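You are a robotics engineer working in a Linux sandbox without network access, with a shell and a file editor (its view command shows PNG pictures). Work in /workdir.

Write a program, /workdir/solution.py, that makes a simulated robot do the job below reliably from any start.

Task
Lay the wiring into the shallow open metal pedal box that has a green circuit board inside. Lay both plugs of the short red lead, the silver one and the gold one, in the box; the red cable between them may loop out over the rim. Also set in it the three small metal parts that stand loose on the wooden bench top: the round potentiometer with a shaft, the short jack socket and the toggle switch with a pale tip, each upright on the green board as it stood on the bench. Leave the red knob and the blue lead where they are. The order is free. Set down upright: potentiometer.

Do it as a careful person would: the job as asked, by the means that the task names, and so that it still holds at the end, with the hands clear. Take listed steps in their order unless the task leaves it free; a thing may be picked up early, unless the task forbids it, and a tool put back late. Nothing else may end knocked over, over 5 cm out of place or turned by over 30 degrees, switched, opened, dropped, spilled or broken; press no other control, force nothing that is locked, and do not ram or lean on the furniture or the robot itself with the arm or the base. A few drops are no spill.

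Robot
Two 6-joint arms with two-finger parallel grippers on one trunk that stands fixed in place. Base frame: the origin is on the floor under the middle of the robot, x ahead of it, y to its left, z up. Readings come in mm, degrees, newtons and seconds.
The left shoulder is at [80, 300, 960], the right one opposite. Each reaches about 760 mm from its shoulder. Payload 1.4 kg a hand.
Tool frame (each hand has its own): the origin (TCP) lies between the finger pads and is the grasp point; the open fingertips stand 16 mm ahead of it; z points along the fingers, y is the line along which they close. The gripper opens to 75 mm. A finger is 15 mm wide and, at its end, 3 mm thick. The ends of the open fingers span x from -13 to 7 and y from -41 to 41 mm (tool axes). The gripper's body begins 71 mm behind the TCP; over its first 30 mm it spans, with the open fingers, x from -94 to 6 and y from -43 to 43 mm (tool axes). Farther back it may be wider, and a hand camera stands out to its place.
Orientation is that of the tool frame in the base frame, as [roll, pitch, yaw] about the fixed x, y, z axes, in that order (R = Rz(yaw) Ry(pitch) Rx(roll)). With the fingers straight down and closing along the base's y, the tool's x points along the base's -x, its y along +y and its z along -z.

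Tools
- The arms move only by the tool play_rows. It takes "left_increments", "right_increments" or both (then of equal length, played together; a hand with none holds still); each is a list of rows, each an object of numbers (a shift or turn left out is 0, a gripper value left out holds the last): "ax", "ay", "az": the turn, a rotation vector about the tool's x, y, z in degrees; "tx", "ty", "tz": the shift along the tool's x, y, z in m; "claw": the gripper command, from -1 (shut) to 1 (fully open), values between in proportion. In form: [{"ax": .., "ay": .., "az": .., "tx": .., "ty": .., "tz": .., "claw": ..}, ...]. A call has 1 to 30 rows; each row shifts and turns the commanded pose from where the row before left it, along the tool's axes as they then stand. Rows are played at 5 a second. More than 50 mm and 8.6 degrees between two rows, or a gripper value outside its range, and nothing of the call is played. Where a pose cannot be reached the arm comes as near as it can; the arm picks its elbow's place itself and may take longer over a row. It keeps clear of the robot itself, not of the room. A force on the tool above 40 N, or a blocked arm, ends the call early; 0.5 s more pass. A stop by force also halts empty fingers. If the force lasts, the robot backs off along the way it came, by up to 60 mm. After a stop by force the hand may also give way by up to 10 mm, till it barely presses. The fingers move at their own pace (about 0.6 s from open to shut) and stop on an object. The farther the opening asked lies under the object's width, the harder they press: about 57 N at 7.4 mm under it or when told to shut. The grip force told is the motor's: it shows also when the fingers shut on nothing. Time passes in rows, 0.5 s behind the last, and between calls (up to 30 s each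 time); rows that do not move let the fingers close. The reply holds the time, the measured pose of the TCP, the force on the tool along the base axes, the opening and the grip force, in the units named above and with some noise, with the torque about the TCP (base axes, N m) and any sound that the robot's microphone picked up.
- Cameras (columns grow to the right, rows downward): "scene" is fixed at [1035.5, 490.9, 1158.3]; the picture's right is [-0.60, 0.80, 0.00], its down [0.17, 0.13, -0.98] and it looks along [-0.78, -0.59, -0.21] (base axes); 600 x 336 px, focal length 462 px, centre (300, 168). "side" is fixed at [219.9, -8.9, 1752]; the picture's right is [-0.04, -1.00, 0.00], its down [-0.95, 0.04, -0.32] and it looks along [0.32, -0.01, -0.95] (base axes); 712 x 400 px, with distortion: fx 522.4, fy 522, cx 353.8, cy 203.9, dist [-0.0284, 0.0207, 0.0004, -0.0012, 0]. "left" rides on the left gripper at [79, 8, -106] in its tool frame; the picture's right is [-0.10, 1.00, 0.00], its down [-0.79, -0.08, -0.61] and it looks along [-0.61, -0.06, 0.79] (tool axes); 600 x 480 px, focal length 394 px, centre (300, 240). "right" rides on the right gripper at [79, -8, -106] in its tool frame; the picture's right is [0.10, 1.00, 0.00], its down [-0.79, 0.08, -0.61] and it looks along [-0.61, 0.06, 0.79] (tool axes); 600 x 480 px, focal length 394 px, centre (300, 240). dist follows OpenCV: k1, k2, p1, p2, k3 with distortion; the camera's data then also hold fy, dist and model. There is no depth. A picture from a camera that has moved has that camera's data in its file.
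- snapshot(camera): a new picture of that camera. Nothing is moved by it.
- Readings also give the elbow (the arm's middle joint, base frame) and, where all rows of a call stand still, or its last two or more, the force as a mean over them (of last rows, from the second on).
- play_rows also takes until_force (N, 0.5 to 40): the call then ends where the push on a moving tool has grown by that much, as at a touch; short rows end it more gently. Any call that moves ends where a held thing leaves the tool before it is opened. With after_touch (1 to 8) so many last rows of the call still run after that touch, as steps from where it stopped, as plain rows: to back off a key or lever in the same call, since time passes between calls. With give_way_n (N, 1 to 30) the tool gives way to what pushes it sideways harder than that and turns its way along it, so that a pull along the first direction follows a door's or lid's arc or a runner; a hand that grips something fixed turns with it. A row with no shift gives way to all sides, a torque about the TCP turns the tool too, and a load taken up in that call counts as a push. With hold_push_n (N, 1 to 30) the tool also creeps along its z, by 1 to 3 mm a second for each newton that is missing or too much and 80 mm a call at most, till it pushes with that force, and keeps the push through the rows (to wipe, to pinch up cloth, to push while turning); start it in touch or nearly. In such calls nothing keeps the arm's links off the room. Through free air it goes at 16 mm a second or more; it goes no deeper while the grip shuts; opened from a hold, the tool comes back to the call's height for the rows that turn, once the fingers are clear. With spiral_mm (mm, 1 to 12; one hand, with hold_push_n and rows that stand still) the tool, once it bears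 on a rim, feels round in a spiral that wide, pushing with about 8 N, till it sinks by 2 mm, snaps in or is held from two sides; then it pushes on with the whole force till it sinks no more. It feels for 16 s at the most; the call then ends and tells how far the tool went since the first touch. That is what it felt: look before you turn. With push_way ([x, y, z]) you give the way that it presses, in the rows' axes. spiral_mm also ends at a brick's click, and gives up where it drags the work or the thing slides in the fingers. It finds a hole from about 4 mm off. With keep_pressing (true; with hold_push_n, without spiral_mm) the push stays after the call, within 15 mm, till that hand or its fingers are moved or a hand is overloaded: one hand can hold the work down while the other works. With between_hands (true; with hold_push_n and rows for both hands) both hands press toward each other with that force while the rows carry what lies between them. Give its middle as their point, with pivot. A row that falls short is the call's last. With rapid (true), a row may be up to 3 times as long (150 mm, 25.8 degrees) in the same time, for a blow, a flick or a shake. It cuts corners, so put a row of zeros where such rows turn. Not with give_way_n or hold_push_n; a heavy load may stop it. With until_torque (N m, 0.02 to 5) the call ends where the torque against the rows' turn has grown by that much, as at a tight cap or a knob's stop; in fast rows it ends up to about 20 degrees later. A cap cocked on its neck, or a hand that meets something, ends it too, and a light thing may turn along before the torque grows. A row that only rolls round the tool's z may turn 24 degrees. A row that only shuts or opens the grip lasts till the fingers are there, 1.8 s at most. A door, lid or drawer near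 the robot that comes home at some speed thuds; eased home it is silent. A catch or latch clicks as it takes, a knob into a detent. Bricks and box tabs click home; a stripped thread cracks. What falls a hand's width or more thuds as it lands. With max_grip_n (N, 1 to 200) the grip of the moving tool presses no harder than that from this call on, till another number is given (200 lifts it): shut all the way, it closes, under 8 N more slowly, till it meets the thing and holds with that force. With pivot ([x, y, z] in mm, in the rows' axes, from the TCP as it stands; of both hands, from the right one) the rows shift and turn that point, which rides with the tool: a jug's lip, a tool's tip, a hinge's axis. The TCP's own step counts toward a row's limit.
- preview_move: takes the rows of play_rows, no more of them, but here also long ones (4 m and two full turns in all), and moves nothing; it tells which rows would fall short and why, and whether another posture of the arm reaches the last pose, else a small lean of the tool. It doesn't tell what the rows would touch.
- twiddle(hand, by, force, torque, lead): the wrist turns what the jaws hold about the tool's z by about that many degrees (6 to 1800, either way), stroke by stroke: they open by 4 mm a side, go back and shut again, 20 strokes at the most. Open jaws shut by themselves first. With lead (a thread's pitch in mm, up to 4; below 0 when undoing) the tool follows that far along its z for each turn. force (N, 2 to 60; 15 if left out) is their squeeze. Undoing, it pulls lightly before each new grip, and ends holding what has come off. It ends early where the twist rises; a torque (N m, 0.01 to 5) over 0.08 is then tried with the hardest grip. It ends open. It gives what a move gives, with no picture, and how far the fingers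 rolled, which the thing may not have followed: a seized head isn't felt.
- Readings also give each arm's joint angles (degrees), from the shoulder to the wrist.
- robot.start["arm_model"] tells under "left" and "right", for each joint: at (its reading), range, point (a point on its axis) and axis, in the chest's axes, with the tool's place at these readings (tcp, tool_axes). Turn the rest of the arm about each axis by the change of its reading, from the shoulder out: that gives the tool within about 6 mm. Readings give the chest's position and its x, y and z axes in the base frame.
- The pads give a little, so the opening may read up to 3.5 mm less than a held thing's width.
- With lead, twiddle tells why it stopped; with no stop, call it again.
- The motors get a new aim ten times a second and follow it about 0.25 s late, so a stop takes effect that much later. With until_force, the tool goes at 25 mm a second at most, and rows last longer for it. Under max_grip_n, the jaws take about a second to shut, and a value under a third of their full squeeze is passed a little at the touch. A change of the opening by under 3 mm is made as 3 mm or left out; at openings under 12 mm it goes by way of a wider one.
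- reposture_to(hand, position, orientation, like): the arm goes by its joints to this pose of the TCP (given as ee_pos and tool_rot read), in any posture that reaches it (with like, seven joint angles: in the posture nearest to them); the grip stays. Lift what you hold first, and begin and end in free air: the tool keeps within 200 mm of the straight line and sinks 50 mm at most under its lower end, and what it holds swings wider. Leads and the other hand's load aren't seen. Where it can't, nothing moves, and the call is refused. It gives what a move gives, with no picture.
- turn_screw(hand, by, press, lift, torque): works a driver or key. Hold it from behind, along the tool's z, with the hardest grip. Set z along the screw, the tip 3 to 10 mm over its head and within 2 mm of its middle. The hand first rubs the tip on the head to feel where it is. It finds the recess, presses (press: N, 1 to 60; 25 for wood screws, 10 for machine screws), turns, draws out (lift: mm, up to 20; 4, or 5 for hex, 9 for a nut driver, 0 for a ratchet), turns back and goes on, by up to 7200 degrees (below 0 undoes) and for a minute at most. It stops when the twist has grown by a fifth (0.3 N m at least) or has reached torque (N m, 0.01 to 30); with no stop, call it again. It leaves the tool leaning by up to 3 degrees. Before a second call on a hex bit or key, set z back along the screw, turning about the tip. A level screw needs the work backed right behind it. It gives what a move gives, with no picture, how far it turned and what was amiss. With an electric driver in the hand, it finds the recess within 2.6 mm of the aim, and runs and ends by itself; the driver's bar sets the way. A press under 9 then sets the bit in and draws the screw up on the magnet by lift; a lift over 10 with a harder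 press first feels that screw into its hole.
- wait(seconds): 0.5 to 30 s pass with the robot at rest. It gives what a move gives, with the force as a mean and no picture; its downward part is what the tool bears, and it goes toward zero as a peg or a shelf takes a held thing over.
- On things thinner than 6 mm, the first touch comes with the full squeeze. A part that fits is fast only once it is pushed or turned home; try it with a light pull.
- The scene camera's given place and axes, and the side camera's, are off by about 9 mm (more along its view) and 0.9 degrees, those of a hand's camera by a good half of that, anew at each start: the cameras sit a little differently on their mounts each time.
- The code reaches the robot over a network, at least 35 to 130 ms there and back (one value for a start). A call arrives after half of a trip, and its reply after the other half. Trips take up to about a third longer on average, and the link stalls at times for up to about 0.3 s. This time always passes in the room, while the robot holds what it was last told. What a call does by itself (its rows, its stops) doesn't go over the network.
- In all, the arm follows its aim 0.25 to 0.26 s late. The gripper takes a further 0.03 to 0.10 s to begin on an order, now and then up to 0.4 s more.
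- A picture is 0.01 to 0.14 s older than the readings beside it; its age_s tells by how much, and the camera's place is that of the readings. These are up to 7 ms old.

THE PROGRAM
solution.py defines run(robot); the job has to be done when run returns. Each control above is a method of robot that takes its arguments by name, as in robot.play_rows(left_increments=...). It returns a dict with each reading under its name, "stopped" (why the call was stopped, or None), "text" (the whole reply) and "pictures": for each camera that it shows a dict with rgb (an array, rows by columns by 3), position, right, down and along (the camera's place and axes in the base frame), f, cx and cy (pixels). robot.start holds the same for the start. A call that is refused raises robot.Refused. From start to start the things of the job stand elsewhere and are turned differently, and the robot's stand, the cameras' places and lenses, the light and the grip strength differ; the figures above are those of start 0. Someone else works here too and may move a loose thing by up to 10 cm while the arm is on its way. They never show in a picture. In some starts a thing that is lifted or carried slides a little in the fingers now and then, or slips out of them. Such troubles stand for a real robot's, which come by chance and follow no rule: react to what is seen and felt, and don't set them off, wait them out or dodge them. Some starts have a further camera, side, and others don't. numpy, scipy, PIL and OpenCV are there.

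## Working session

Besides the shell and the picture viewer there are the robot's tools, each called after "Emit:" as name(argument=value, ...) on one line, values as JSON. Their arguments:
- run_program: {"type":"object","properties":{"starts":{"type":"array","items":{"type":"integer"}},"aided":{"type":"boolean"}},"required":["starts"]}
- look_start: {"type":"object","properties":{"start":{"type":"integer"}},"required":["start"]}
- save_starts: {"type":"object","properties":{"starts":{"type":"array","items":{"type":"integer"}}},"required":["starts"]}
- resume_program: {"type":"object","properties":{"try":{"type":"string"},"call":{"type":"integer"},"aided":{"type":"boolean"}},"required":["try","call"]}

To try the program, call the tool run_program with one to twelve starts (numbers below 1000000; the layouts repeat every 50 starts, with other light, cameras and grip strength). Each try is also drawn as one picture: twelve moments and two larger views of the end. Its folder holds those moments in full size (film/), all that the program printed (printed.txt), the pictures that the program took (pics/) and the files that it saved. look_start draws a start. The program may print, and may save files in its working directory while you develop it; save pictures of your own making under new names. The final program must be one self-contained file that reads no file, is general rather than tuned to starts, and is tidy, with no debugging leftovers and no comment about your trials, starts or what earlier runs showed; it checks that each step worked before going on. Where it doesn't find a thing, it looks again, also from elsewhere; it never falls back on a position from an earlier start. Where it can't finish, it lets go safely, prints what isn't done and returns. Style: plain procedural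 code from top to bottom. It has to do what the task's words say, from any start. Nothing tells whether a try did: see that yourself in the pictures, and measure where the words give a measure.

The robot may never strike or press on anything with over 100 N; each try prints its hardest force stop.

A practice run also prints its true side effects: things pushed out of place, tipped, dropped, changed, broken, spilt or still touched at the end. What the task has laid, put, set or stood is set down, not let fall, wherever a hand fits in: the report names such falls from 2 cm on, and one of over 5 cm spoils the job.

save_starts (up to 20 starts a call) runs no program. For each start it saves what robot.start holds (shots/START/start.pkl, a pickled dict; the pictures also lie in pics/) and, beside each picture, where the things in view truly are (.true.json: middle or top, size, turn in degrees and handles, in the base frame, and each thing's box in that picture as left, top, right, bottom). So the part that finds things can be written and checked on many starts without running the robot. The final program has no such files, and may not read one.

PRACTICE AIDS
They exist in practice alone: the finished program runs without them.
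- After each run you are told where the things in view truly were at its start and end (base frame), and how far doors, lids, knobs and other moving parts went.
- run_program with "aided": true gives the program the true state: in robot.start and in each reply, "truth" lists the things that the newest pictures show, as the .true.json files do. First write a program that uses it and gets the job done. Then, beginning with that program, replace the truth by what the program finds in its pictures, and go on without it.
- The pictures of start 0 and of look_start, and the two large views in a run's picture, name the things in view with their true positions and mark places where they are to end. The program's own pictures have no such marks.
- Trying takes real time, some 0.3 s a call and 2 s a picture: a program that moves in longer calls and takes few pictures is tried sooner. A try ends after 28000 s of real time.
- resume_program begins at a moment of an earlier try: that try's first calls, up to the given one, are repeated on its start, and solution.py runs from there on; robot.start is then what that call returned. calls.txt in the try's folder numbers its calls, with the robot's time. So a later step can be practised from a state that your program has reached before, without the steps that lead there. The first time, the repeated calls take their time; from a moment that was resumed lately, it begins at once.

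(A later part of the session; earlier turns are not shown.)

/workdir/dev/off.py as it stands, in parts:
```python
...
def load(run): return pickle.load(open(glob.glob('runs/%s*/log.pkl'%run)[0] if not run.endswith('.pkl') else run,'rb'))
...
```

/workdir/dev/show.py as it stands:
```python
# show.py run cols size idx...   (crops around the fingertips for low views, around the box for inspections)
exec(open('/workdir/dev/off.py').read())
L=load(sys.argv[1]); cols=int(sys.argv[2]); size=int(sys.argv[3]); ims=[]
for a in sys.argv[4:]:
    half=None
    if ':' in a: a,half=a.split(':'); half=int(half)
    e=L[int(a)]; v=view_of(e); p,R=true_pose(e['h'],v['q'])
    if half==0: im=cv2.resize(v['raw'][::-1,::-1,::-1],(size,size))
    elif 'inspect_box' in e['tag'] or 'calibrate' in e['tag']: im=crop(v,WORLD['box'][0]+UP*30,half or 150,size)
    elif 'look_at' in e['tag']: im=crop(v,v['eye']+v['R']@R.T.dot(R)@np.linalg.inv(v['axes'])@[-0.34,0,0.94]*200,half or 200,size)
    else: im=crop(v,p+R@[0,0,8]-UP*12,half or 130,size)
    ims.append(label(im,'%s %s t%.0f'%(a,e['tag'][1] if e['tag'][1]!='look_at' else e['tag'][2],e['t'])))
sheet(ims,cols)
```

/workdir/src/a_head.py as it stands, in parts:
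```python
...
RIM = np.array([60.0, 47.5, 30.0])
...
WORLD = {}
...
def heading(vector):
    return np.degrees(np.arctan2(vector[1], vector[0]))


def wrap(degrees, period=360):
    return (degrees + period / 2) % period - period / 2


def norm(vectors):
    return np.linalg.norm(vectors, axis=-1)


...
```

Emit:
run_program(starts=[8,9,10,11,15,16], aided=true)

```text
start 8: the program ran to its end; ended at 254 s after 167 calls; force stops 0; side effects: none; picture: runs/017_start8/film.png
truly, at the start (base frame, mm): red lead silver plug middle [513.0, -135.0, 867.0], turned -90.0 degrees; open pedal chassis middle [584.0, 21.0, 880.0], turned -51.0 degrees; red lead gold plug middle [513.0, -195.0, 867.0], turned 90.0 degrees; potentiometer middle [480.0, 108.0, 875.0], turned -150.0 degrees; spare jack middle [649.0, 328.0, 868.0], turned -114.0 degrees; spare toggle middle [665.0, 149.0, 880.0], turned 157.0 degrees; spare knob middle [520.0, 280.0, 867.0], turned 90.0 degrees; blue lead silver plug middle [513.0, -275.0, 867.0], turned -90.0 degrees; blue lead gold plug middle [513.0, -335.0, 867.0], turned 90.0 degrees; rechargeable battery middle [550.0, -455.0, 889.0], turned -90.0 degrees; blue lead middle [625.0, -299.0, 864.0]; rechargeable battery middle [550.0, -485.0, 889.0], turned -90.0 degrees; battery holder middle [550.0, -500.0, 871.0], turned -90.0 degrees; rechargeable battery middle [550.0, -515.0, 889.0], turned -90.0 degrees; red lead middle [625.0, -159.0, 864.0]; rechargeable battery middle [550.0, -545.0, 889.0], turned -90.0 degrees
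truly, at the end (base frame, mm): red lead silver plug middle [588.0, 3.0, 896.0], turned 135.0 degrees; open pedal chassis middle [586.0, 20.0, 880.0], turned -51.0 degrees; red lead gold plug middle [600.0, -20.0, 895.0], turned 115.0 degrees; potentiometer middle [593.0, 42.0, 903.0], turned -151.0 degrees; spare jack middle [568.0, 18.0, 896.0], turned -142.0 degrees; spare toggle middle [562.0, 48.0, 908.0], turned 143.0 degrees; spare knob middle [520.0, 280.0, 867.0], turned 90.0 degrees; blue lead gold plug middle [513.0, -335.0, 867.0], turned 90.0 degrees; blue lead silver plug middle [513.0, -275.0, 867.0], turned -90.0 degrees; rechargeable battery middle [550.0, -455.0, 889.0], turned -90.0 degrees; rechargeable battery middle [550.0, -485.0, 889.0], turned -90.0 degrees; rechargeable battery middle [550.0, -515.0, 889.0], turned -90.0 degrees; battery holder middle [550.0, -500.0, 871.0], turned -90.0 degrees; rechargeable battery middle [550.0, -545.0, 889.0], turned -90.0 degrees; blue lead middle [625.0, -299.0, 864.0]; guitar pickup middle [540.0, -670.0, 869.0], turned -100.0 degrees
truly, parts that move: tuner power switch turns from -12 (shut) to 12 (open) degrees: -12 at the start, -12 to -12 on the way, -12 at the end; guitar sixth string slides from 0 (shut) to 3 (open) mm: -0 at the start, -0 to -0 on the way, -0 at the end; guitar fifth string slides from 0 (shut) to 3 (open) mm: -0 at the start, -0 to -0 on the way, -0 at the end; guitar volume knob turns from 0 (shut) to 300 (open) degrees: 300 at the start, 300 to 300 on the way, 300 at the end; guitar tone knob turns from 0 (shut) to 300 (open) degrees: 300 at the start, 300 to 300 on the way, 300 at the end
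The jack is in the box.
The potentiometer is in the box.
The toggle is in the box.
The silver plug is in the box.
The gold plug is in the box.

start 9: the program ran to its end; ended at 244 s after 164 calls; force stops 0; side effects: none; picture: runs/017_start9/film.png
truly, at the start (base frame, mm): red lead silver plug middle [463.0, -235.0, 867.0], turned -90.0 degrees; open pedal chassis middle [550.0, -120.0, 880.0], turned 180.0 degrees; red lead gold plug middle [463.0, -295.0, 867.0], turned 90.0 degrees; potentiometer middle [522.0, -32.0, 875.0], turned -54.0 degrees; spare jack middle [416.0, 129.0, 868.0], turned -75.0 degrees; spare toggle middle [437.0, 4.0, 880.0], turned 6.0 degrees; blue lead silver plug middle [463.0, -375.0, 867.0], turned -90.0 degrees; spare knob middle [470.0, 180.0, 867.0], turned 90.0 degrees; blue lead gold plug middle [463.0, -435.0, 867.0], turned 90.0 degrees; red lead middle [575.0, -259.0, 864.0]; blue lead middle [575.0, -399.0, 864.0]; rechargeable battery middle [500.0, -555.0, 889.0], turned -90.0 degrees; guitar lead silver plug middle [681.0, -207.0, 867.0], turned 151.0 degrees; rechargeable battery middle [500.0, -585.0, 889.0], turned -90.0 degrees; battery holder middle [500.0, -600.0, 871.0], turned -90.0 degrees; rechargeable battery middle [500.0, -615.0, 889.0], turned -90.0 degrees
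truly, at the end (base frame, mm): red lead silver plug middle [558.0, -119.0, 896.0], turned 112.0 degrees; open pedal chassis middle [550.0, -120.0, 880.0], turned 180.0 degrees; red lead gold plug middle [559.0, -151.0, 896.0], turned 91.0 degrees; potentiometer middle [537.0, -107.0, 903.0], turned -14.0 degrees; spare jack middle [560.0, -90.0, 896.0], turned -67.0 degrees; spare toggle middle [508.0, -119.0, 908.0], turned 1.0 degrees; blue lead silver plug middle [463.0, -375.0, 867.0], turned -90.0 degrees; blue lead gold plug middle [463.0, -435.0, 867.0], turned 90.0 degrees; spare knob middle [470.0, 180.0, 867.0], turned 90.0 degrees; rechargeable battery middle [500.0, -555.0, 889.0], turned -90.0 degrees; blue lead middle [575.0, -399.0, 864.0]; rechargeable battery middle [500.0, -585.0, 889.0], turned -90.0 degrees; battery holder middle [500.0, -600.0, 871.0], turned -90.0 degrees; rechargeable battery middle [500.0, -615.0, 889.0], turned -90.0 degrees; rechargeable battery middle [500.0, -645.0, 889.0], turned -90.0 degrees; battery tester middle [680.0, -550.0, 901.0], turned -90.0 degrees
truly, parts that move: guitar tone knob turns from 0 (shut) to 300 (open) degrees: 300 at the start, 300 to 300 on the way, 300 at the end; battery tester contact arm turns from 0 (shut) to 110 (open) degrees: -0 at the start, -0 to -0 on the way, -0 at the end; tuner power switch turns from -12 (shut) to 12 (open) degrees: -12 at the start, -12 to -12 on the way, -12 at the end
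Trouble: the fingers got no proper hold of the potentiometer
The jack is in the box.
The potentiometer is in the box.
The toggle is in the box.
The silver plug is in the box.
The gold plug is in the box.

start 10: the program ran to its end; ended at 271 s after 182 calls; force stops 0; side effects: none; picture: runs/017_start10/film.png
truly, at the start (base frame, mm): red lead silver plug middle [513.0, -185.0, 867.0], turned -90.0 degrees; open pedal chassis middle [606.0, -6.0, 880.0], turned -122.0 degrees; red lead gold plug middle [513.0, -245.0, 867.0], turned 90.0 degrees; potentiometer middle [542.0, 110.0, 875.0], turned 61.0 degrees; spare jack middle [529.0, 187.0, 868.0], turned 2.0 degrees; spare toggle middle [674.0, 206.0, 880.0], turned -26.0 degrees; blue lead silver plug middle [513.0, -325.0, 867.0], turned -90.0 degrees; spare knob middle [520.0, 230.0, 867.0], turned 90.0 degrees; blue lead middle [625.0, -349.0, 864.0]; red lead middle [625.0, -209.0, 864.0]; rechargeable battery middle [550.0, -505.0, 889.0], turned -90.0 degrees; rechargeable battery middle [550.0, -535.0, 889.0], turned -90.0 degrees; battery holder middle [550.0, -550.0, 871.0], turned -90.0 degrees; rechargeable battery middle [550.0, -565.0, 889.0], turned -90.0 degrees; rechargeable battery middle [550.0, -595.0, 889.0], turned -90.0 degrees; guitar lead silver plug middle [731.0, -157.0, 867.0], turned 151.0 degrees
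truly, at the end (base frame, mm): red lead silver plug middle [604.0, -9.0, 896.0], turned -95.0 degrees; open pedal chassis middle [606.0, -6.0, 880.0], turned -123.0 degrees; red lead gold plug middle [597.0, -43.0, 895.0], turned -91.0 degrees; potentiometer middle [631.0, 21.0, 903.0], turned 58.0 degrees; spare jack middle [603.0, 12.0, 896.0], turned -42.0 degrees; spare toggle middle [579.0, 1.0, 908.0], turned -55.0 degrees; blue lead gold plug middle [513.0, -385.0, 867.0], turned 90.0 degrees; blue lead silver plug middle [513.0, -325.0, 867.0], turned -90.0 degrees; spare knob middle [520.0, 230.0, 867.0], turned 90.0 degrees; rechargeable battery middle [550.0, -505.0, 889.0], turned -90.0 degrees; rechargeable battery middle [550.0, -535.0, 889.0], turned -90.0 degrees; battery holder middle [550.0, -550.0, 871.0], turned -90.0 degrees; rechargeable battery middle [550.0, -565.0, 889.0], turned -90.0 degrees; rechargeable battery middle [550.0, -595.0, 889.0], turned -90.0 degrees; blue lead middle [625.0, -349.0, 864.0]; guitar pickup middle [540.0, -720.0, 869.0], turned -100.0 degrees
truly, parts that move: tuner power switch turns from -12 (shut) to 12 (open) degrees: -12 at the start, -12 to -12 on the way, -12 at the end; guitar tone knob turns from 0 (shut) to 300 (open) degrees: 300 at the start, 300 to 300 on the way, 300 at the end; guitar volume knob turns from 0 (shut) to 300 (open) degrees: 300 at the start, 300 to 300 on the way, 300 at the end; guitar sixth string slides from 0 (shut) to 3 (open) mm: -0 at the start, -0 to -0 on the way, -0 at the end; guitar fifth string slides from 0 (shut) to 3 (open) mm: -0 at the start, -0 to -0 on the way, -0 at the end
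The jack is in the box.
The potentiometer is in the box.
The toggle is in the box.
The silver plug is in the box.
The gold plug is in the box.

start 11: the program ran to its end; ended at 229 s after 160 calls; force stops 0; side effects: none; picture: runs/017_start11/film.png
truly, at the start (base frame, mm): red lead silver plug middle [463.0, -235.0, 867.0], turned -90.0 degrees; open pedal chassis middle [603.0, -80.0, 880.0], turned -86.0 degrees; red lead gold plug middle [463.0, -295.0, 867.0], turned 90.0 degrees; potentiometer middle [583.0, 105.0, 875.0], turned 142.0 degrees; spare jack middle [611.0, 165.0, 868.0], turned -84.0 degrees; spare toggle middle [638.0, 126.0, 880.0], turned -143.0 degrees; blue lead silver plug middle [463.0, -375.0, 867.0], turned -90.0 degrees; spare knob middle [470.0, 180.0, 867.0], turned 90.0 degrees; blue lead gold plug middle [463.0, -435.0, 867.0], turned 90.0 degrees; red lead middle [575.0, -259.0, 864.0]; blue lead middle [575.0, -399.0, 864.0]; rechargeable battery middle [500.0, -555.0, 889.0], turned -90.0 degrees; guitar lead silver plug middle [681.0, -207.0, 867.0], turned 151.0 degrees; rechargeable battery middle [500.0, -585.0, 889.0], turned -90.0 degrees; battery holder middle [500.0, -600.0, 871.0], turned -90.0 degrees; rechargeable battery middle [500.0, -615.0, 889.0], turned -90.0 degrees
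truly, at the end (base frame, mm): red lead silver plug middle [602.0, -86.0, 896.0], turned -107.0 degrees; open pedal chassis middle [603.0, -80.0, 880.0], turned -86.0 degrees; red lead gold plug middle [603.0, -121.0, 896.0], turned -93.0 degrees; potentiometer middle [581.0, -69.0, 903.0], turned 127.0 degrees; spare jack middle [592.0, -41.0, 896.0], turned -83.0 degrees; spare toggle middle [624.0, -44.0, 908.0], turned -157.0 degrees; blue lead silver plug middle [463.0, -375.0, 867.0], turned -90.0 degrees; blue lead gold plug middle [463.0, -435.0, 867.0], turned 90.0 degrees; spare knob middle [470.0, 180.0, 867.0], turned 90.0 degrees; rechargeable battery middle [500.0, -555.0, 889.0], turned -90.0 degrees; blue lead middle [575.0, -399.0, 864.0]; rechargeable battery middle [500.0, -585.0, 889.0], turned -90.0 degrees; battery holder middle [500.0, -600.0, 871.0], turned -90.0 degrees; rechargeable battery middle [500.0, -615.0, 889.0], turned -90.0 degrees; rechargeable battery middle [500.0, -645.0, 889.0], turned -90.0 degrees; battery tester middle [680.0, -550.0, 901.0], turned -90.0 degrees
truly, parts that move: tuner power switch turns from -12 (shut) to 12 (open) degrees: -12 at the start, -12 to -12 on the way, -12 at the end; guitar tone knob turns from 0 (shut) to 300 (open) degrees: 300 at the start, 300 to 300 on the way, 300 at the end; guitar volume knob turns from 0 (shut) to 300 (open) degrees: 300 at the start, 300 to 300 on the way, 300 at the end
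The jack is in the box.
The potentiometer is in the box.
The toggle is in the box.
The silver plug is in the box.
The gold plug is in the box.

start 15: the program ran to its end; ended at 226 s after 148 calls; force stops 0; side effects: none; picture: runs/017_start15/film.png
truly, at the start (base frame, mm): red lead silver plug middle [463.0, -185.0, 867.0], turned -90.0 degrees; open pedal chassis middle [543.0, -48.0, 880.0], turned -31.0 degrees; red lead gold plug middle [463.0, -245.0, 867.0], turned 90.0 degrees; potentiometer middle [494.0, 140.0, 875.0], turned -172.0 degrees; spare jack middle [429.0, 130.0, 868.0], turned -163.0 degrees; spare toggle middle [505.0, 85.0, 880.0], turned 161.0 degrees; blue lead silver plug middle [463.0, -325.0, 867.0], turned -90.0 degrees; spare knob middle [470.0, 230.0, 867.0], turned 90.0 degrees; blue lead gold plug middle [463.0, -385.0, 867.0], turned 90.0 degrees; blue lead middle [575.0, -349.0, 864.0]; red lead middle [575.0, -209.0, 864.0]; rechargeable battery middle [500.0, -505.0, 889.0], turned -90.0 degrees; rechargeable battery middle [500.0, -535.0, 889.0], turned -90.0 degrees; battery holder middle [500.0, -550.0, 871.0], turned -90.0 degrees; rechargeable battery middle [500.0, -565.0, 889.0], turned -90.0 degrees; rechargeable battery middle [500.0, -595.0, 889.0], turned -90.0 degrees
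truly, at the end (base frame, mm): red lead silver plug middle [541.0, -46.0, 896.0], turned 86.0 degrees; open pedal chassis middle [544.0, -47.0, 880.0], turned -30.0 degrees; red lead gold plug middle [519.0, -67.0, 896.0], turned 66.0 degrees; potentiometer middle [549.0, -26.0, 903.0], turned 174.0 degrees; spare jack middle [509.0, -31.0, 896.0], turned 166.0 degrees; spare toggle middle [523.0, -9.0, 908.0], turned 155.0 degrees; blue lead gold plug middle [463.0, -385.0, 867.0], turned 90.0 degrees; blue lead silver plug middle [463.0, -325.0, 867.0], turned -90.0 degrees; spare knob middle [470.0, 230.0, 867.0], turned 90.0 degrees; rechargeable battery middle [500.0, -505.0, 889.0], turned -90.0 degrees; rechargeable battery middle [500.0, -535.0, 889.0], turned -90.0 degrees; battery holder middle [500.0, -550.0, 871.0], turned -90.0 degrees; rechargeable battery middle [500.0, -565.0, 889.0], turned -90.0 degrees; blue lead middle [575.0, -349.0, 864.0]; rechargeable battery middle [500.0, -595.0, 889.0], turned -90.0 degrees; battery tester middle [680.0, -500.0, 901.0], turned -90.0 degrees
truly, parts that move: tuner power switch turns from -12 (shut) to 12 (open) degrees: -12 at the start, -12 to -12 on the way, -12 at the end
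The jack is in the box.
The potentiometer is in the box.
The toggle is in the box.
The silver plug is in the box.
The gold plug is in the box.

start 16: the program ran to its end; ended at 295 s after 193 calls; force stops 0; side effects: none; picture: runs/017_start16/film.png
truly, at the start (base frame, mm): red lead silver plug middle [463.0, -185.0, 867.0], turned -90.0 degrees; open pedal chassis middle [578.0, -73.0, 880.0], turned 171.0 degrees; red lead gold plug middle [463.0, -245.0, 867.0], turned 90.0 degrees; potentiometer middle [574.0, 109.0, 875.0], turned 151.0 degrees; spare jack middle [510.0, 257.0, 868.0], turned 150.0 degrees; spare toggle middle [487.0, 128.0, 880.0], turned -39.0 degrees; blue lead silver plug middle [463.0, -325.0, 867.0], turned -90.0 degrees; spare knob middle [470.0, 230.0, 867.0], turned 90.0 degrees; blue lead gold plug middle [463.0, -385.0, 867.0], turned 90.0 degrees; blue lead middle [575.0, -349.0, 864.0]; red lead middle [575.0, -209.0, 864.0]; rechargeable battery middle [500.0, -505.0, 889.0], turned -90.0 degrees; rechargeable battery middle [500.0, -535.0, 889.0], turned -90.0 degrees; battery holder middle [500.0, -550.0, 871.0], turned -90.0 degrees; rechargeable battery middle [500.0, -565.0, 889.0], turned -90.0 degrees; rechargeable battery middle [500.0, -595.0, 889.0], turned -90.0 degrees
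truly, at the end (base frame, mm): red lead silver plug middle [592.0, -69.0, 896.0], turned -85.0 degrees; open pedal chassis middle [582.0, -62.0, 880.0], turned -180.0 degrees; red lead gold plug middle [597.0, -95.0, 896.0], turned -85.0 degrees; potentiometer middle [578.0, -39.0, 903.0], turned 142.0 degrees; spare jack middle [543.0, -83.0, 896.0], turned 120.0 degrees; spare toggle middle [552.0, -61.0, 908.0], turned -48.0 degrees; blue lead gold plug middle [463.0, -385.0, 867.0], turned 90.0 degrees; blue lead silver plug middle [463.0, -325.0, 867.0], turned -90.0 degrees; spare knob middle [470.0, 230.0, 867.0], turned 90.0 degrees; rechargeable battery middle [500.0, -505.0, 889.0], turned -90.0 degrees; rechargeable battery middle [500.0, -535.0, 889.0], turned -90.0 degrees; battery holder middle [500.0, -550.0, 871.0], turned -90.0 degrees; rechargeable battery middle [500.0, -565.0, 889.0], turned -90.0 degrees; blue lead middle [575.0, -349.0, 864.0]; rechargeable battery middle [500.0, -595.0, 889.0], turned -90.0 degrees; battery tester middle [680.0, -500.0, 901.0], turned -90.0 degrees
truly, parts that move: tuner power switch turns from -12 (shut) to 12 (open) degrees: -12 at the start, -12 to -12 on the way, -12 at the end; battery tester contact arm turns from 0 (shut) to 110 (open) degrees: -0 at the start, -0 to -0 on the way, -0 at the end
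Trouble: the box is no longer where it was
The jack is in the box.
The potentiometer is in the box.
The toggle is in the box.
The silver plug is in the box.
The gold plug is in the box.
```

```bash
cd /workdir && sed -n '/===== silver/,$p' runs/017_start16/notes.txt | cut -c1-160 | grep -v survey; echo; sed -n '/===== potent/,/===== toggle/p' runs/017_start9/notes.txt | cut -c1-160 | grep -v survey
```

```text
[38] ===== silver plug 168.7 106
[41] locate gold plug 0 [ 476.6 -244.9  864.7] [ 1. -0. -0.] 0.68 | err [-3.7 -2.3 -2.2] tilt 90 yaw 90.0
[42] locate silver plug 0 [ 476.7 -182.6  864.7] [ 1. -0.  0.] 0.63 | err [-3.3 -0.  -2.3] tilt 90 yaw -90.0
[42] layout 3.8 [607.7 -75.9 896. ] 14
[42] grasp silver plug tilt 47 44 az 0 w 37
[43] track silver plug [ 1.2 -0.7  2.9] 0.45 | err [-2.  -0.7  0.7] tilt 90 yaw -90.0
[43] at grasp [-0.4 -0.2 -0.1]
[44] track silver plug [ 0.   0.2 -1. ] 0.48 | err [-2.  -0.6 -0.2] tilt 90 yaw -90.0
[44] closed 13.7 [ 4.2  0.  12. ]
[45] load silver plug 1 [-0.3 -0.9 -0.2] [1.  0.3 0.1] 0 0.58 13.7 | err [ 5.5 13.6  1.4] tilt 85 yaw -97.0
[45] box 10 False [-4.9 -7.7  1.7] [ 8.   2.7 10.3]
[46] box 9 False [ 6.5 -1.8 -5.7] [ 2.6 -6.   5.7]
[46] TROUBLE the box is no longer where it was
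[47] load silver plug 1 [ 1.3  0.1 -0.1] [1. 0. 0.] 0 0.63 13.7 | err [20.  -8.6  0.5] tilt 89 yaw -133.0
[47] release silver plug tilt 44 az 0 miss 0
[47] touched [0.7 1.3 0.1]
[48] load silver plug 1 [-0.9 -0.2  0. ] [ 1. -0. -0.] 0 0.64 13.7 | err [18.9 -8.9 -1. ] tilt 90 yaw -99.0
[48]    truth | err [ 19.7 -10.6  -1.2] tilt 90 yaw -99.0
[49] box 56 False [ 1.1 12.  -0.2] [-0.2  0.2  9.3]
[49] inspect jack 0 [ 1.1 -0.9 -1.7] 0.66 | err [ 0.1  0.8 -0.6] tilt 0 yaw 120.0
[49] inspect potentiometer 0 [-1.3 -0.4  0.8] 0.34 | err [-0.3 -0.2  0. ] tilt 0 yaw 143.0
[49] inspect toggle 0 [-2.3  1.9  1.4] 0.63 | err [ 1.   1.  -0.7] tilt 0 yaw -47.0
[50] box 50 True [ 1.3 -0.8  1. ] [ 0.2 -0.  -0.2]
[50] inspect potentiometer 25 [0.5 1.5 0.3] 0.48 | err [ 1.5  1.7 -0.5] tilt 0 yaw 143.0
[50] ===== silver plug 214.7 136
[51] locate silver plug 0 [ 477.9 -183.2  864.9] [1. 0. 0.] 0.61 | err [-0.7 -2.2 -2.1] tilt 90 yaw -88.0
[51] layout 4.8 [610.7 -60.6 896. ] 23
[51] grasp silver plug tilt 45 44 az 4 w 37
[52] track silver plug [0.6 3.  2.6] 0.43 | err [-0.1  0.8  0.6] tilt 90 yaw -88.0
[52] at grasp [-0.2 -0.3 -0.7]
[53] track silver plug [-0.1  0.2 -0.8] 0.43 | err [-0.2  1.  -0.3] tilt 90 yaw -88.0
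[53] closed 13.7 [ 3.9  0.  11.2]
[54] load silver plug 1 [ 1.1 -0.2  0. ] [0.9 0.4 0.1] 0 0.56 13.7 | err [0.1 2.4 0.7] tilt 87 yaw -80.0
[54] box 29 True [0.8 2.8 0.9] [ 0.4 -0.2  0.1]
[54] release silver plug tilt 47 az 33 miss 2
[54] touched [-0.6 -0.5  0.9]
[55] load silver plug 1 [-0.2 -0.1 -0.1] [0.9 0.4 0. ] 1 0.56 13.7 | err [0.4 1.  0.6] tilt 88 yaw -74.0
[55]    truth | err [1.7 2.5 0. ] tilt 88 yaw -74.0
[56] box 41 True [-0.5  0.3  0.2] [-0.2  0.   0.1]
[56] inspect jack 0 [0.1 0.2 0.4] 0.68 | err [ 0.1  1.  -0.3] tilt 0 yaw 120.0
[56] inspect potentiometer 0 [-0.3 -0.7 -0.1] 0.27 | err [ 1.2  1.1 -0.6] tilt 0 yaw 143.0
[56] inspect toggle 0 [ 0.9  0.8 -0.6] 0.59 | err [ 1.9  1.8 -1.3] tilt 0 yaw -47.0
[56] inspect silver plug 0 [-1.  -3.7 -1. ] 0.6 | err [ 3.1  1.4 -1.7] tilt 86 yaw -82.0
[57] box 37 True [ 0.4 -0.3  0.1] [0.1 0.3 0. ]
[57] inspect potentiometer 25 [-1.8 -2.6  0.9] 0.5 | err [-0.3 -0.8  0.5] tilt 0 yaw 143.0
[57] ===== gold plug 248.3 160
[58] locate gold plug 0 None None 0 
[59] locate gold plug 25 None None 0 
[60] locate gold plug -25 None None 0 
[62] locate gold plug 0 [ 619.2 -131.6  868.1] [0.9 0.4 0. ] 0.74 | err [-1.5 -0.3 -0.2] tilt 87 yaw -75.0
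[62] layout 1.1 [611.6 -89.8 896. ] 7
[62] grasp gold plug tilt 34 37 az 30 w 30
[63] track gold plug [ 3.  -0.8  0.1] 0.71 | err [ 1.5 -1.1 -0.4] tilt 87 yaw -75.0
[63] at grasp [ 1.1 -0.2  1.2]
[64] track gold plug [-0.3  0.3 -0.4] 0.52 | err [ 1.2 -0.8 -0.9] tilt 87 yaw -75.0
[64] closed 13.3 [ 6.3  0.  12. ]
[65] load gold plug 1 [-0.1 -0.8  0.9] [1.  0.1 0.1] 0 0.67 13.3 | err [ 0.8 -0.4 -0.1] tilt 86 yaw -95.0
[65] box 30 True [ 1.   0.4 -0.3] [ 0.  -0.2 -0.1]
[65] release gold plug tilt 36 az 12 miss 3
[65] touched [ 0.2 -0.7  0.5]
[66] load gold plug 1 [ 0.2  0.1 -0. ] [1.  0.1 0. ] 0 0.67 13.3 | err [-0.7  0.   0.1] tilt 89 yaw -88.0
[66]    truth | err [-0.4  0.5  0. ] tilt 89 yaw -88.0
[67] box 33 True [-1.  -0.4  1. ] [-0.1 -0.1 -0.1]
[67] inspect jack 0 [-0.2 -0.1  0.8] 0.7 | err [-0.  -0.1  0.6] tilt 0 yaw 120.0
[67] inspect potentiometer 0 [ 2.   2.3 -0.8] 0.25 | err [ 1.7  1.4 -0.3] tilt 0 yaw 142.0
[67] inspect toggle 0 [-0.2  0.2  0.7] 0.6 | err [ 0.7  0.9 -0.6] tilt 0 yaw -48.0
[67] inspect silver plug 0 [-0.5  5.   0.4] 0.64 | err [ 3.2  1.9 -1.3] tilt 86 yaw -85.0
[67] inspect gold plug 0 [ 2.3  0.1 -1.3] 0.75 | err [ 1.9  0.7 -1.3] tilt 90 yaw -85.0
[68] box 20 True [ 0.9 -1.2  0.4] [0.1 0.3 0.3]
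[68] inspect potentiometer 25 [ 2.   1.2 -1.2] 0.49 | err [ 1.7  0.3 -0.7] tilt 0 yaw 142.0
[68] END 295.4 193 cpu 33.5 ['jack', 'potentiometer', 'toggle', 'silver plug', 'gold plug']

[20] ===== potentiometer 95.5 60
[21] locate potentiometer 0 [531.4 -27.2 859.5] [0. 0. 1.] 0.64 | err [ 0.1  4.  -0.5] tilt 0 yaw -54.0
[21] layout 2.3 [ 547.8 -107.3  887.5] 0
[21] grasp potentiometer tilt 44 44 az -35 w 28
[22] track potentiometer [ 1.7 -2.6  0.2] 0.61 | err [ 1.8  1.4 -0.3] tilt 0 yaw -54.0
[22] at grasp [ 0.3 -0.6 -0.9]
[23] track potentiometer [-0.4 -0.  -0.6] 0.61 | err [ 1.4  1.4 -0.9] tilt 0 yaw -54.0
[23] closed 22.0 [16.   0.  27.5]
[23] TROUBLE the fingers got no proper hold of the potentiometer
[24] box 61 True [ 0.3  0.6 -0.6] [0.3 0.  0.1]
[24] inspect jack 0 [ 0.5 -0.3 -1.2] 0.78 | err [-1.4  0.8 -0.1] tilt 0 yaw -67.0
[24] ===== potentiometer 114.6 75
[25] locate potentiometer 0 [532.3 -28.2 859.7] [0. 0. 1.] 0.61 | err [ 0.8  3.5 -0.3] tilt 0 yaw -50.0
[25] layout 2.6 [ 548.3 -106.7  887.5] 0
[25] grasp potentiometer tilt 44 44 az -63 w 28
[26] track potentiometer [ 1.  -3.3 -0.5] 0.68 | err [ 1.8  0.2 -0.8] tilt 0 yaw -50.0
[26] at grasp [ 0.9 -0.8  0.1]
[27] track potentiometer [-0.5 -0.4 -0.6] 0.67 | err [ 1.3 -0.2 -1.4] tilt 0 yaw -50.0
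[27] closed 4.8 [16.9 -0.  28.1]
[28] load potentiometer 1 [ 0.3 -0.9  0. ] [-0.  0.  1.] 1 0.58 4.6 | err [ 1.7 -2.6 -0. ] tilt 3 yaw -27.0
[28] box 45 True [-0.  -0.7  0.8] [ 0.1  0.1 -0.1]
[28] release potentiometer tilt 46 az -32 miss 1
[28] touched [-1.  -0.4  0.5]
[29] load potentiometer 1 [-1.4  0.7  0.3] [-0.  0.  1.] 2 0.54 4.6 | err [ 0.  -0.1  0.4] tilt 1 yaw -14.0
[29]    truth | err [ 1.9 -1.  -0.5] tilt 1 yaw -14.0
[30] box 56 True [2.3 2.6 1.3] [ 0.  -0.1  0.4]
[30] inspect jack 0 [ 2.5 -1.7 -0. ] 0.77 | err [ 1.1 -0.9 -0.1] tilt 0 yaw -67.0
[30] inspect potentiometer 0 [-1.  -0.5  0.2] 0.57 | err [ 1.9 -1.5 -0.3] tilt 0 yaw -14.0
[30] ===== toggle 142.8 96
```

```bash
cd /workdir && python dev/show.py 017_start16 3 420 42:0 44:0 45:0 46:0 54:0 56:0 && cp m.png m1.png && python dev/show.py 017_start9 2 400 23 27 && python - <<'E'
exec(open('/workdir/dev/off.py').read())
L=load('017_start16')
for i,e in enumerate(L):
    b=e['box']
    if b and i>30: print(i,e['tag'][1],b['centre'],b['yaw'], [ (t['name'],t['centre']) for t in e['truth'] if 'red lead' in t['name']])
E
```

```text
31 set_down [578.0, -73.0, 880.0] 171.0 [('red lead silver plug', [463.0, -185.0, 867.0]), ('red lead gold plug', [463.0, -245.0, 867.0]), ('red lead', [575.0, -209.0, 864.0])]
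32 look_at [578.0, -73.0, 880.0] 171.0 [('red lead silver plug', [463.0, -185.0, 867.0]), ('red lead gold plug', [463.0, -245.0, 867.0]), ('red lead', [575.0, -209.0, 864.0])]
33 look_at [578.0, -73.0, 880.0] 171.0 [('red lead silver plug', [463.0, -185.0, 867.0]), ('red lead gold plug', [463.0, -245.0, 867.0]), ('red lead', [575.0, -209.0, 864.0])]
34 track [578.0, -73.0, 880.0] 171.0 [('red lead silver plug', [463.0, -185.0, 867.0]), ('red lead gold plug', [463.0, -245.0, 867.0]), ('red lead', [575.0, -209.0, 864.0])]
35 track [578.0, -73.0, 880.0] 171.0 [('red lead silver plug', [463.0, -185.0, 867.0]), ('red lead gold plug', [463.0, -245.0, 867.0]), ('red lead', [575.0, -209.0, 864.0])]
36 set_down [578.0, -73.0, 880.0] 171.0 [('red lead silver plug', [463.0, -185.0, 867.0]), ('red lead gold plug', [463.0, -245.0, 867.0]), ('red lead', [575.0, -209.0, 864.0])]
37 set_down [578.0, -73.0, 880.0] 171.0 [('red lead silver plug', [463.0, -185.0, 867.0]), ('red lead gold plug', [463.0, -245.0, 867.0]), ('red lead', [575.0, -209.0, 864.0])]
38 look_at [578.0, -73.0, 880.0] 171.0 [('red lead silver plug', [463.0, -185.0, 867.0]), ('red lead gold plug', [463.0, -245.0, 867.0]), ('red lead', [575.0, -209.0, 864.0])]
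39 look_at [578.0, -73.0, 880.0] 171.0 [('red lead silver plug', [463.0, -185.0, 867.0]), ('red lead gold plug', [463.0, -245.0, 867.0]), ('red lead', [575.0, -209.0, 864.0])]
40 look_at [578.0, -73.0, 880.0] 171.0 [('red lead silver plug', [463.0, -185.0, 867.0]), ('red lead gold plug', [463.0, -245.0, 867.0]), ('red lead', [575.0, -209.0, 864.0])]
41 look_at [578.0, -73.0, 880.0] 171.0 [('red lead silver plug', [463.0, -185.0, 867.0]), ('red lead gold plug', [463.0, -245.0, 867.0]), ('red lead', [575.0, -209.0, 864.0])]
42 look_at [578.0, -73.0, 880.0] 171.0 [('red lead silver plug', [463.0, -185.0, 867.0]), ('red lead gold plug', [463.0, -245.0, 867.0]), ('red lead', [575.0, -209.0, 864.0])]
43 track [578.0, -73.0, 880.0] 171.0 [('red lead silver plug', [463.0, -185.0, 867.0]), ('red lead gold plug', [463.0, -245.0, 867.0]), ('red lead', [575.0, -209.0, 864.0])]
44 track [578.0, -73.0, 880.0] 171.0 [('red lead silver plug', [463.0, -185.0, 867.0]), ('red lead gold plug', [463.0, -245.0, 867.0]), ('red lead', [575.0, -209.0, 864.0])]
45 set_down [582.0, -61.0, 880.0] -180.0 [('red lead silver plug', [593.0, -86.0, 909.0]), ('red lead gold plug', [594.0, -140.0, 868.0]), ('red lead', [701.0, -79.0, 890.0])]
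46 set_down [582.0, -61.0, 880.0] -180.0 [('red lead silver plug', [595.0, -84.0, 923.0]), ('red lead gold plug', [603.0, -136.0, 868.0]), ('red lead', [705.0, -71.0, 901.0])]
47 set_down [582.0, -61.0, 880.0] -180.0 [('red lead silver plug', [464.0, -183.0, 878.0]), ('red lead gold plug', [478.0, -227.0, 868.0]), ('red lead', [582.0, -199.0, 870.0])]
48 set_down [582.0, -61.0, 880.0] -180.0 [('red lead silver plug', [463.0, -183.0, 868.0]), ('red lead gold plug', [473.0, -230.0, 868.0]), ('red lead', [579.0, -202.0, 864.0])]
49 look_at [582.0, -61.0, 880.0] -180.0 [('red lead silver plug', [463.0, -183.0, 867.0]), ('red lead gold plug', [473.0, -230.0, 868.0]), ('red lead', [580.0, -202.0, 864.0])]
50 look_at [582.0, -61.0, 880.0] -180.0 [('red lead silver plug', [463.0, -183.0, 867.0]), ('red lead gold plug', [473.0, -230.0, 868.0]), ('red lead', [580.0, -202.0, 864.0])]
51 look_at [582.0, -61.0, 880.0] -180.0 [('red lead silver plug', [463.0, -183.0, 867.0]), ('red lead gold plug', [473.0, -230.0, 868.0]), ('red lead', [580.0, -202.0, 864.0])]
52 track [582.0, -61.0, 880.0] -180.0 [('red lead silver plug', [463.0, -183.0, 867.0]), ('red lead gold plug', [473.0, -230.0, 868.0]), ('red lead', [580.0, -202.0, 864.0])]
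53 track [582.0, -61.0, 880.0] -180.0 [('red lead silver plug', [463.0, -183.0, 867.0]), ('red lead gold plug', [473.0, -230.0, 868.0]), ('red lead', [580.0, -202.0, 864.0])]
54 set_down [582.0, -61.0, 880.0] -180.0 [('red lead silver plug', [596.0, -73.0, 908.0]), ('red lead gold plug', [604.0, -141.0, 868.0]), ('red lead', [704.0, -63.0, 893.0])]
55 set_down [582.0, -61.0, 880.0] -180.0 [('red lead silver plug', [595.0, -70.0, 896.0]), ('red lead gold plug', [605.0, -138.0, 868.0]), ('red lead', [704.0, -62.0, 891.0])]
56 look_at [582.0, -61.0, 880.0] -180.0 [('red lead silver plug', [592.0, -71.0, 896.0]), ('red lead gold plug', [606.0, -138.0, 868.0]), ('red lead', [705.0, -66.0, 889.0])]
57 look_at [582.0, -61.0, 880.0] -180.0 [('red lead silver plug', [592.0, -71.0, 896.0]), ('red lead gold plug', [606.0, -138.0, 868.0]), ('red lead', [705.0, -66.0, 889.0])]
58 look_at [582.0, -61.0, 880.0] -180.0 [('red lead silver plug', [592.0, -71.0, 896.0]), ('red lead gold plug', [606.0, -138.0, 868.0]), ('red lead', [705.0, -66.0, 889.0])]
59 look_at [582.0, -61.0, 880.0] -180.0 [('red lead silver plug', [592.0, -71.0, 896.0]), ('red lead gold plug', [606.0, -138.0, 868.0]), ('red lead', [705.0, -66.0, 889.0])]
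60 look_at [582.0, -61.0, 880.0] -180.0 [('red lead silver plug', [592.0, -71.0, 896.0]), ('red lead gold plug', [606.0, -138.0, 868.0]), ('red lead', [705.0, -66.0, 889.0])]
61 look_at [582.0, -61.0, 880.0] -180.0 [('red lead silver plug', [592.0, -71.0, 896.0]), ('red lead gold plug', [606.0, -138.0, 868.0]), ('red lead', [705.0, -66.0, 889.0])]
62 look_at [582.0, -61.0, 880.0] -180.0 [('red lead silver plug', [592.0, -71.0, 896.0]), ('red lead gold plug', [606.0, -138.0, 868.0]), ('red lead', [705.0, -66.0, 889.0])]
63 track [582.0, -61.0, 880.0] -180.0 [('red lead silver plug', [592.0, -71.0, 896.0]), ('red lead gold plug', [606.0, -138.0, 868.0]), ('red lead', [705.0, -66.0, 889.0])]
64 track [582.0, -61.0, 880.0] -180.0 [('red lead silver plug', [592.0, -71.0, 896.0]), ('red lead gold plug', [606.0, -138.0, 868.0]), ('red lead', [705.0, -66.0, 889.0])]
65 set_down [582.0, -61.0, 880.0] -180.0 [('red lead silver plug', [591.0, -67.0, 896.0]), ('red lead gold plug', [597.0, -95.0, 916.0]), ('red lead', [700.0, -51.0, 910.0])]
66 set_down [582.0, -61.0, 880.0] -180.0 [('red lead silver plug', [592.0, -68.0, 896.0]), ('red lead gold plug', [597.0, -94.0, 896.0]), ('red lead', [700.0, -50.0, 901.0])]
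67 look_at [582.0, -62.0, 880.0] -180.0 [('red lead silver plug', [592.0, -69.0, 896.0]), ('red lead gold plug', [597.0, -95.0, 896.0]), ('red lead', [700.0, -50.0, 900.0])]
68 look_at [582.0, -62.0, 880.0] -180.0 [('red lead silver plug', [592.0, -69.0, 896.0]), ('red lead gold plug', [597.0, -95.0, 896.0]), ('red lead', [700.0, -50.0, 900.0])]
```

View /workdir/m1.png

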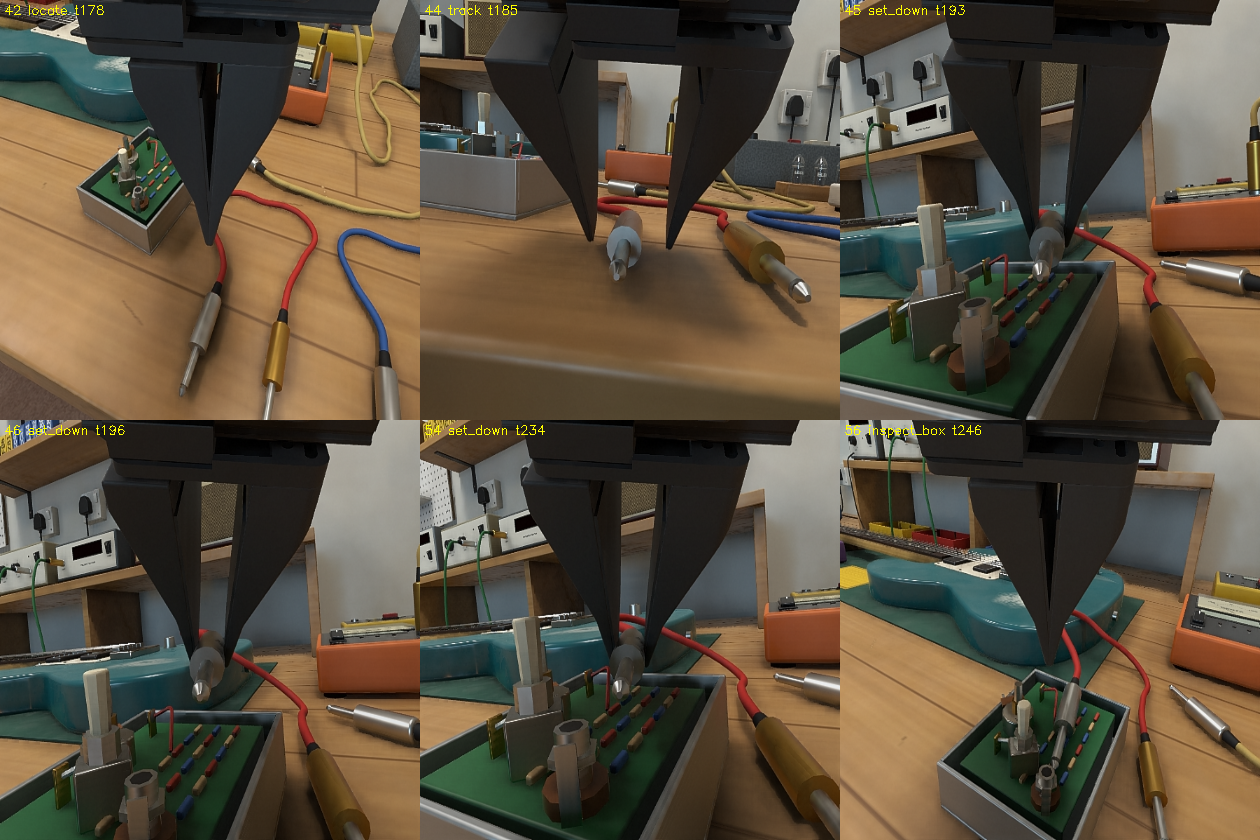

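View /workdir/m.png

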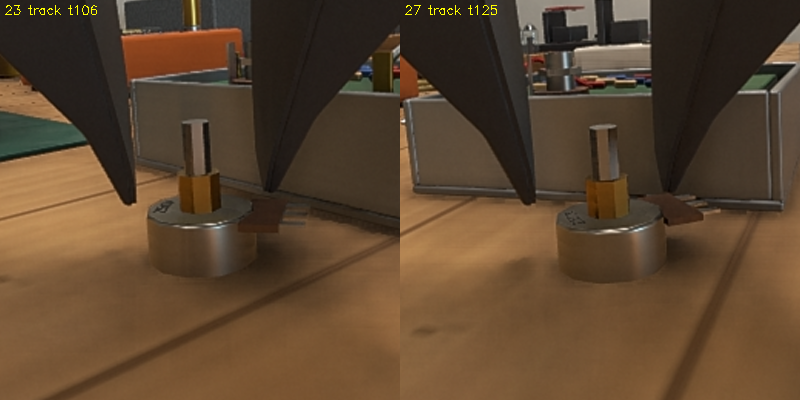

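```bash
cd /workdir && cat > dev/t17.py <<'E'
# gold plug vs. box wall after the silver plug is placed
exec(open('/workdir/dev/off.py').read())
for run in sorted(sum([glob.glob('runs/%s*/log.pkl'%a) for a in sys.argv[1:]],[])):
    L=load(run)
    es=[e for e in L if 'track' in e['tag'] and 'silver plug' in e['placed'] and 'gold plug' not in e['placed']]
    if not es: continue
    e=es[0]; WORLD['box']=e['world']['box']; p,u=e['seen']['gold plug']; s,su=e['seen']['silver plug']
    bp,R=WORLD['box']
    def gap(x): return norm(np.maximum(abs((x-bp)@R)[:2]-RIM[:2],0))
    b0=[x['box'] for x in L if x['box']]
    print(run[5:-8],'box',bp[:2],round(wrap(heading(R[:,0]),180)),'silver',(s-bp)[:2],round(heading(su)),'gold-silver',(p-s),round(heading(u)),'gaps pin/mid/boot',np.array([gap(p+k*u) for k in(-45,-15,2,18,40)]), 'moved',(np.array(b0[-1]['centre'])-b0[0]['centre'])[:2] if b0 else '',wrap(b0[-1]['yaw']-b0[0]['yaw']) if b0 else '')
E
python dev/t17.py 013 014 016 017
```

```text
013_start0 box [581.1 -34. ] -3 silver [ 4.8 -7.5] -2 gold-silver [  18.2 -107.4  -31.4] 25 gaps pin/mid/boot [87.2 73.  64.9 57.3 47.1] moved [ 0. -2.] 0.0
014_start1 box [538.   42.5] -8 silver [30. -5.] 14 gold-silver [  29.4 -106.5  -26.3] 36 gaps pin/mid/boot [85.8 64.9 55.3 50.  50.6] moved [ 0. -1.] 0.0
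014_start2 box [575.5 -79.9] 83 silver [  9.5 -10. ] -12 gold-silver [-18.9 -97.3 -27.6] 8 gaps pin/mid/boot [59.2 51.5 47.2 43.1 37.4] moved [0. 0.] 0.0
014_start4 box [570.6 -73.3] -4 silver [30.8 -2.1] 9 gold-silver [  5.8 -83.1 -29.7] 19 gaps pin/mid/boot [52.2 40.8 34.3 28.2 27.6] moved [0. 0.] 1.0
014_start6 box [501.7 -16.8] 77 silver [  8.1 -11.3] 4 gold-silver [  41.6 -128.5  -30.9] 40 gaps pin/mid/boot [100.7  80.3  71.8  66.8  65.9] moved [0. 0.] 0.0
016_start12 box [510.3 -65.6] 6 silver [10.  -5.7] 4 gold-silver [  19.5 -103.8  -30.4] 25 gaps pin/mid/boot [79.4 69.4 63.8 58.4 51.1] moved [ 0. -2.] 0.0
016_start13 box [496.9 -49.2] 11 silver [36.9 10.9] 23 gold-silver [ 33.8 -88.  -29.1] 40 gaps pin/mid/boot [63.2 49.  40.9 34.8 37.4] moved [0. 0.] 0.0
016_start14 box [460.9  -1.6] -31 silver [7.  2.2] 29 gold-silver [ 61.5 -84.9 -27.7] 51 gaps pin/mid/boot [47.9 39.5 41.8 44.  47. ] moved [0. 0.] 0.0
016_start17 box [529.9 -33.9] -80 silver [11.5 -8.5] 5 gold-silver [ 16.3 -98.4 -30.8] 25 gaps pin/mid/boot [61.5 53.9 49.6 45.6 40.1] moved [ 2. -4.] 1.0
016_start3 box [502.3 -31.5] 24 silver [ 8.2 -1.6] 21 gold-silver [ 40.9 -88.4 -30.6] 40 gaps pin/mid/boot [67.4 59.  54.2 49.7 43.5] moved [ 1. -1.] 0.0
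016_start5 box [624.7 -47.7] 89 silver [  8.3 -10.2] 8 gold-silver [ -4.2 -79.8 -26.9] 16 gaps pin/mid/boot [43.3 34.4 29.3 24.5 18. ] moved [0. 0.] 0.0
017_start10 box [607.5   1.3] 58 silver [24.4 -3.7] 15 gold-silver [ 18.1 -63.8 -28.1] 25 gaps pin/mid/boot [12.6 15.8 25.2 34.1 46.3] moved [0. 0.] -1.0
017_start11 box [611.8 -86.9] -87 silver [ 12.3 -11.6] 0 gold-silver [  0.9 -78.1 -28.1] 12 gaps pin/mid/boot [37.2 32.7 30.1 27.7 24.4] moved [0. 0.] 0.0
017_start15 box [551.3 -48.3] -32 silver [ 26.5 -12.9] -24 gold-silver [ -25.6 -115.6  -29.3] 5 gaps pin/mid/boot [88.4 70.4 60.9 55.4 54.8] moved [1. 1.] 1.0
017_start16 box [584.9 -58.8] 0 silver [24.8 -5.5] 15 gold-silver [  9.5 -67.4 -26.9] 21 gaps pin/mid/boot [41.2 30.8 24.9 19.3 16.2] moved [ 4. 11.] 9.0
017_start8 box [588.3  28. ] -50 silver [17.1 -9. ] 30 gold-silver [ 41.7 -71.9 -30.3] 40 gaps pin/mid/boot [40.7 40.  39.8 39.6 39.2] moved [ 2. -1.] 0.0
017_start9 box [ 559.  -116.4] 0 silver [27.2 -2.8] 15 gold-silver [  9.3 -71.4 -27.4] 19 gaps pin/mid/boot [41.2 31.5 26.1 20.9 20. ] moved [0. 0.] 0.0
```

```bash
cd /workdir && cat > dev/t18.py <<'E'
# jumps of things that were not held; low track/load scores
exec(open('/workdir/dev/off.py').read())
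for run in sorted(sum([glob.glob('runs/%s*/log.pkl'%a) for a in sys.argv[1:]],[])):
    L=load(run); last={}; out=[]
    for i,e in enumerate(L):
        for t in e['truth'] or []:
            n=t['name']
            if n in('potentiometer','spare jack','spare toggle','spare knob','open pedal chassis'):
                c=np.array(t['centre'])
                if n in last and norm(c-last[n])>8 and abs(c[2]-last[n][2])<2: out.append((i,n,(c-last[n])[:2]))
                last[n]=c
    print(run[5:-8],out)
E
python dev/t18.py 014 016 017; grep -hE '^\[[0-9]+\] (track|load)' runs/01[67]*/notes.txt | awk '{for(i=1;i<=NF;i++) if($i=="|"){ s=($2=="track")?$(i-1):$(i-2); if(s<0.43) print}}' | cut -c1-150; grep -h SOUND runs/01[467]*/notes.txt | head
```

```text
014_start1 []
014_start2 []
014_start3 [(16, 'spare jack', array([24.,  2.])), (73, 'potentiometer', array([  5., -18.])), (86, 'potentiometer', array([-1., 37.]))]
014_start4 [(20, 'potentiometer', array([ 60., -78.]))]
014_start5 []
014_start6 []
016_start12 []
016_start13 []
016_start14 []
016_start17 []
016_start3 []
016_start5 [(14, 'spare jack', array([-88.,  -9.]))]
017_start10 []
017_start11 []
017_start15 []
017_start16 [(15, 'spare jack', array([-64.,  43.])), (45, 'open pedal chassis', array([ 4., 12.])), (45, 'potentiometer', array([ 0., 11.]))]
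017_start8 []
017_start9 []
[44] track gold plug [-1.  -0.8 -1. ] 0.4 | err [-1.6  1.5 -0.6] tilt 88 yaw -70.0
[30] load jack 1 [-0.8  0.6  0.5] [0. 0. 1.] 0 0.41 7.8 | err [ 4.3 -2.7 -0.5] tilt 2 yaw -33.0
[48] track silver plug [-0.4  0.4 -1. ] 0.42 | err [-4.6 -0.9  0.8] tilt 90 yaw -90.0
[36] track silver plug [-1.4  0.5 -0.8] 0.39 | err [-7.8 -4.2  2. ] tilt 90 yaw -90.0
[15] track jack [-1.4  0.  -1.7] 0.01 | err [-75.1  72.8  -2.6] tilt 0 yaw 153.0
[38] track silver plug [-0.1  0.   2. ] 0.41 | err [-1.9  0.8  0.1] tilt 90 yaw -90.0
[39] track silver plug [-0.4 -0.1 -0.6] 0.41 | err [-2.3  0.6 -0.6] tilt 90 yaw -90.0
[37] track silver plug [-2.1 -2.2  4.7] 0.42 | err [-7.  -3.6  2.2] tilt 90 yaw -90.0
[39] track silver plug [-0.7  0.3 -1.2] 0.4 | err [-9.2 -3.7  1.9] tilt 90 yaw -90.0
[41] load silver plug 1 [-0.3 -0.5 -0.2] [ 0.9  0.3 -0. ] 1 0.42 13.9 | err [-3.2 -3.6  0.4] tilt 91 yaw -68.0
[14] track jack [1.2 0.3 0.5] 0.01 | err [85.3 11.  -0.1] tilt 0 yaw 29.0
[19] track jack [-0.2  1.  -1. ] 0.3 | err [-2.3  0.3 -2.3] tilt 0 yaw 29.0
[21] load jack 1 [-0.7  0.7  0.7] [-0.1 -0.   1. ] 4 0.42 8.1 | err [ 1.5 -0.1 -0.8] tilt 5 yaw 28.0
[41] track silver plug [ 0.4 -0.8  3.9] 0.42 | err [-0.7  2.9  1.3] tilt 90 yaw -90.0
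[42] track silver plug [ 1.8 -0.6 -1.4] 0.38 | err [ 1.1  2.3 -0.1] tilt 90 yaw -90.0
[48] track gold plug [ 1.6  1.  -1. ] 0.36 | err [0.7 1.  0.1] tilt 86 yaw -114.0
[37] track silver plug [-0.8 -1.   2.1] 0.41 | err [-2.9 -0.8 -0.6] tilt 90 yaw -90.0
[38] track silver plug [-1.3  0.4  0.2] 0.4 | err [-4.2 -0.6 -0.3] tilt 90 yaw -90.0
[49] track gold plug [ 0.8 -0.2  2.5] 0.24 | err [ 9.3  5.4 -0.2] tilt 79 yaw -123.0
[52] track gold plug [-3.4  0.2 -1.3] 0.23 | err [ 4.4  4.5 -3. ] tilt 79 yaw -123.0
[48] track gold plug [-1.2 -0.5 -0.5] 0.41 | err [ 0.7 -1.5  0.1] tilt 87 yaw -83.0
[46] track gold plug [ 0.8 -0.3 -0.1] 0.39 | err [ 3.1 -0.5 -0.2] tilt 86 yaw -162.0
[15] track jack [-0.5 -0.9 -2.1] 0.01 | err [ 56.8 -40.2  -2.1] tilt 0 yaw 147.0
[52] track gold plug [-0.9  1.9 -0.6] 0.32 | err [ 1.9  4.3 -0.3] tilt 88 yaw -63.0
[17] track jack [ 0.1 -0.6  0. ] 0.39 | err [-0.5 -1.7 -2.4] tilt 0 yaw -75.0
[49] track gold plug [ 0.7 -0.  -1. ] 0.39 | err [2.2 0.8 0.2] tilt 89 yaw -79.0
```

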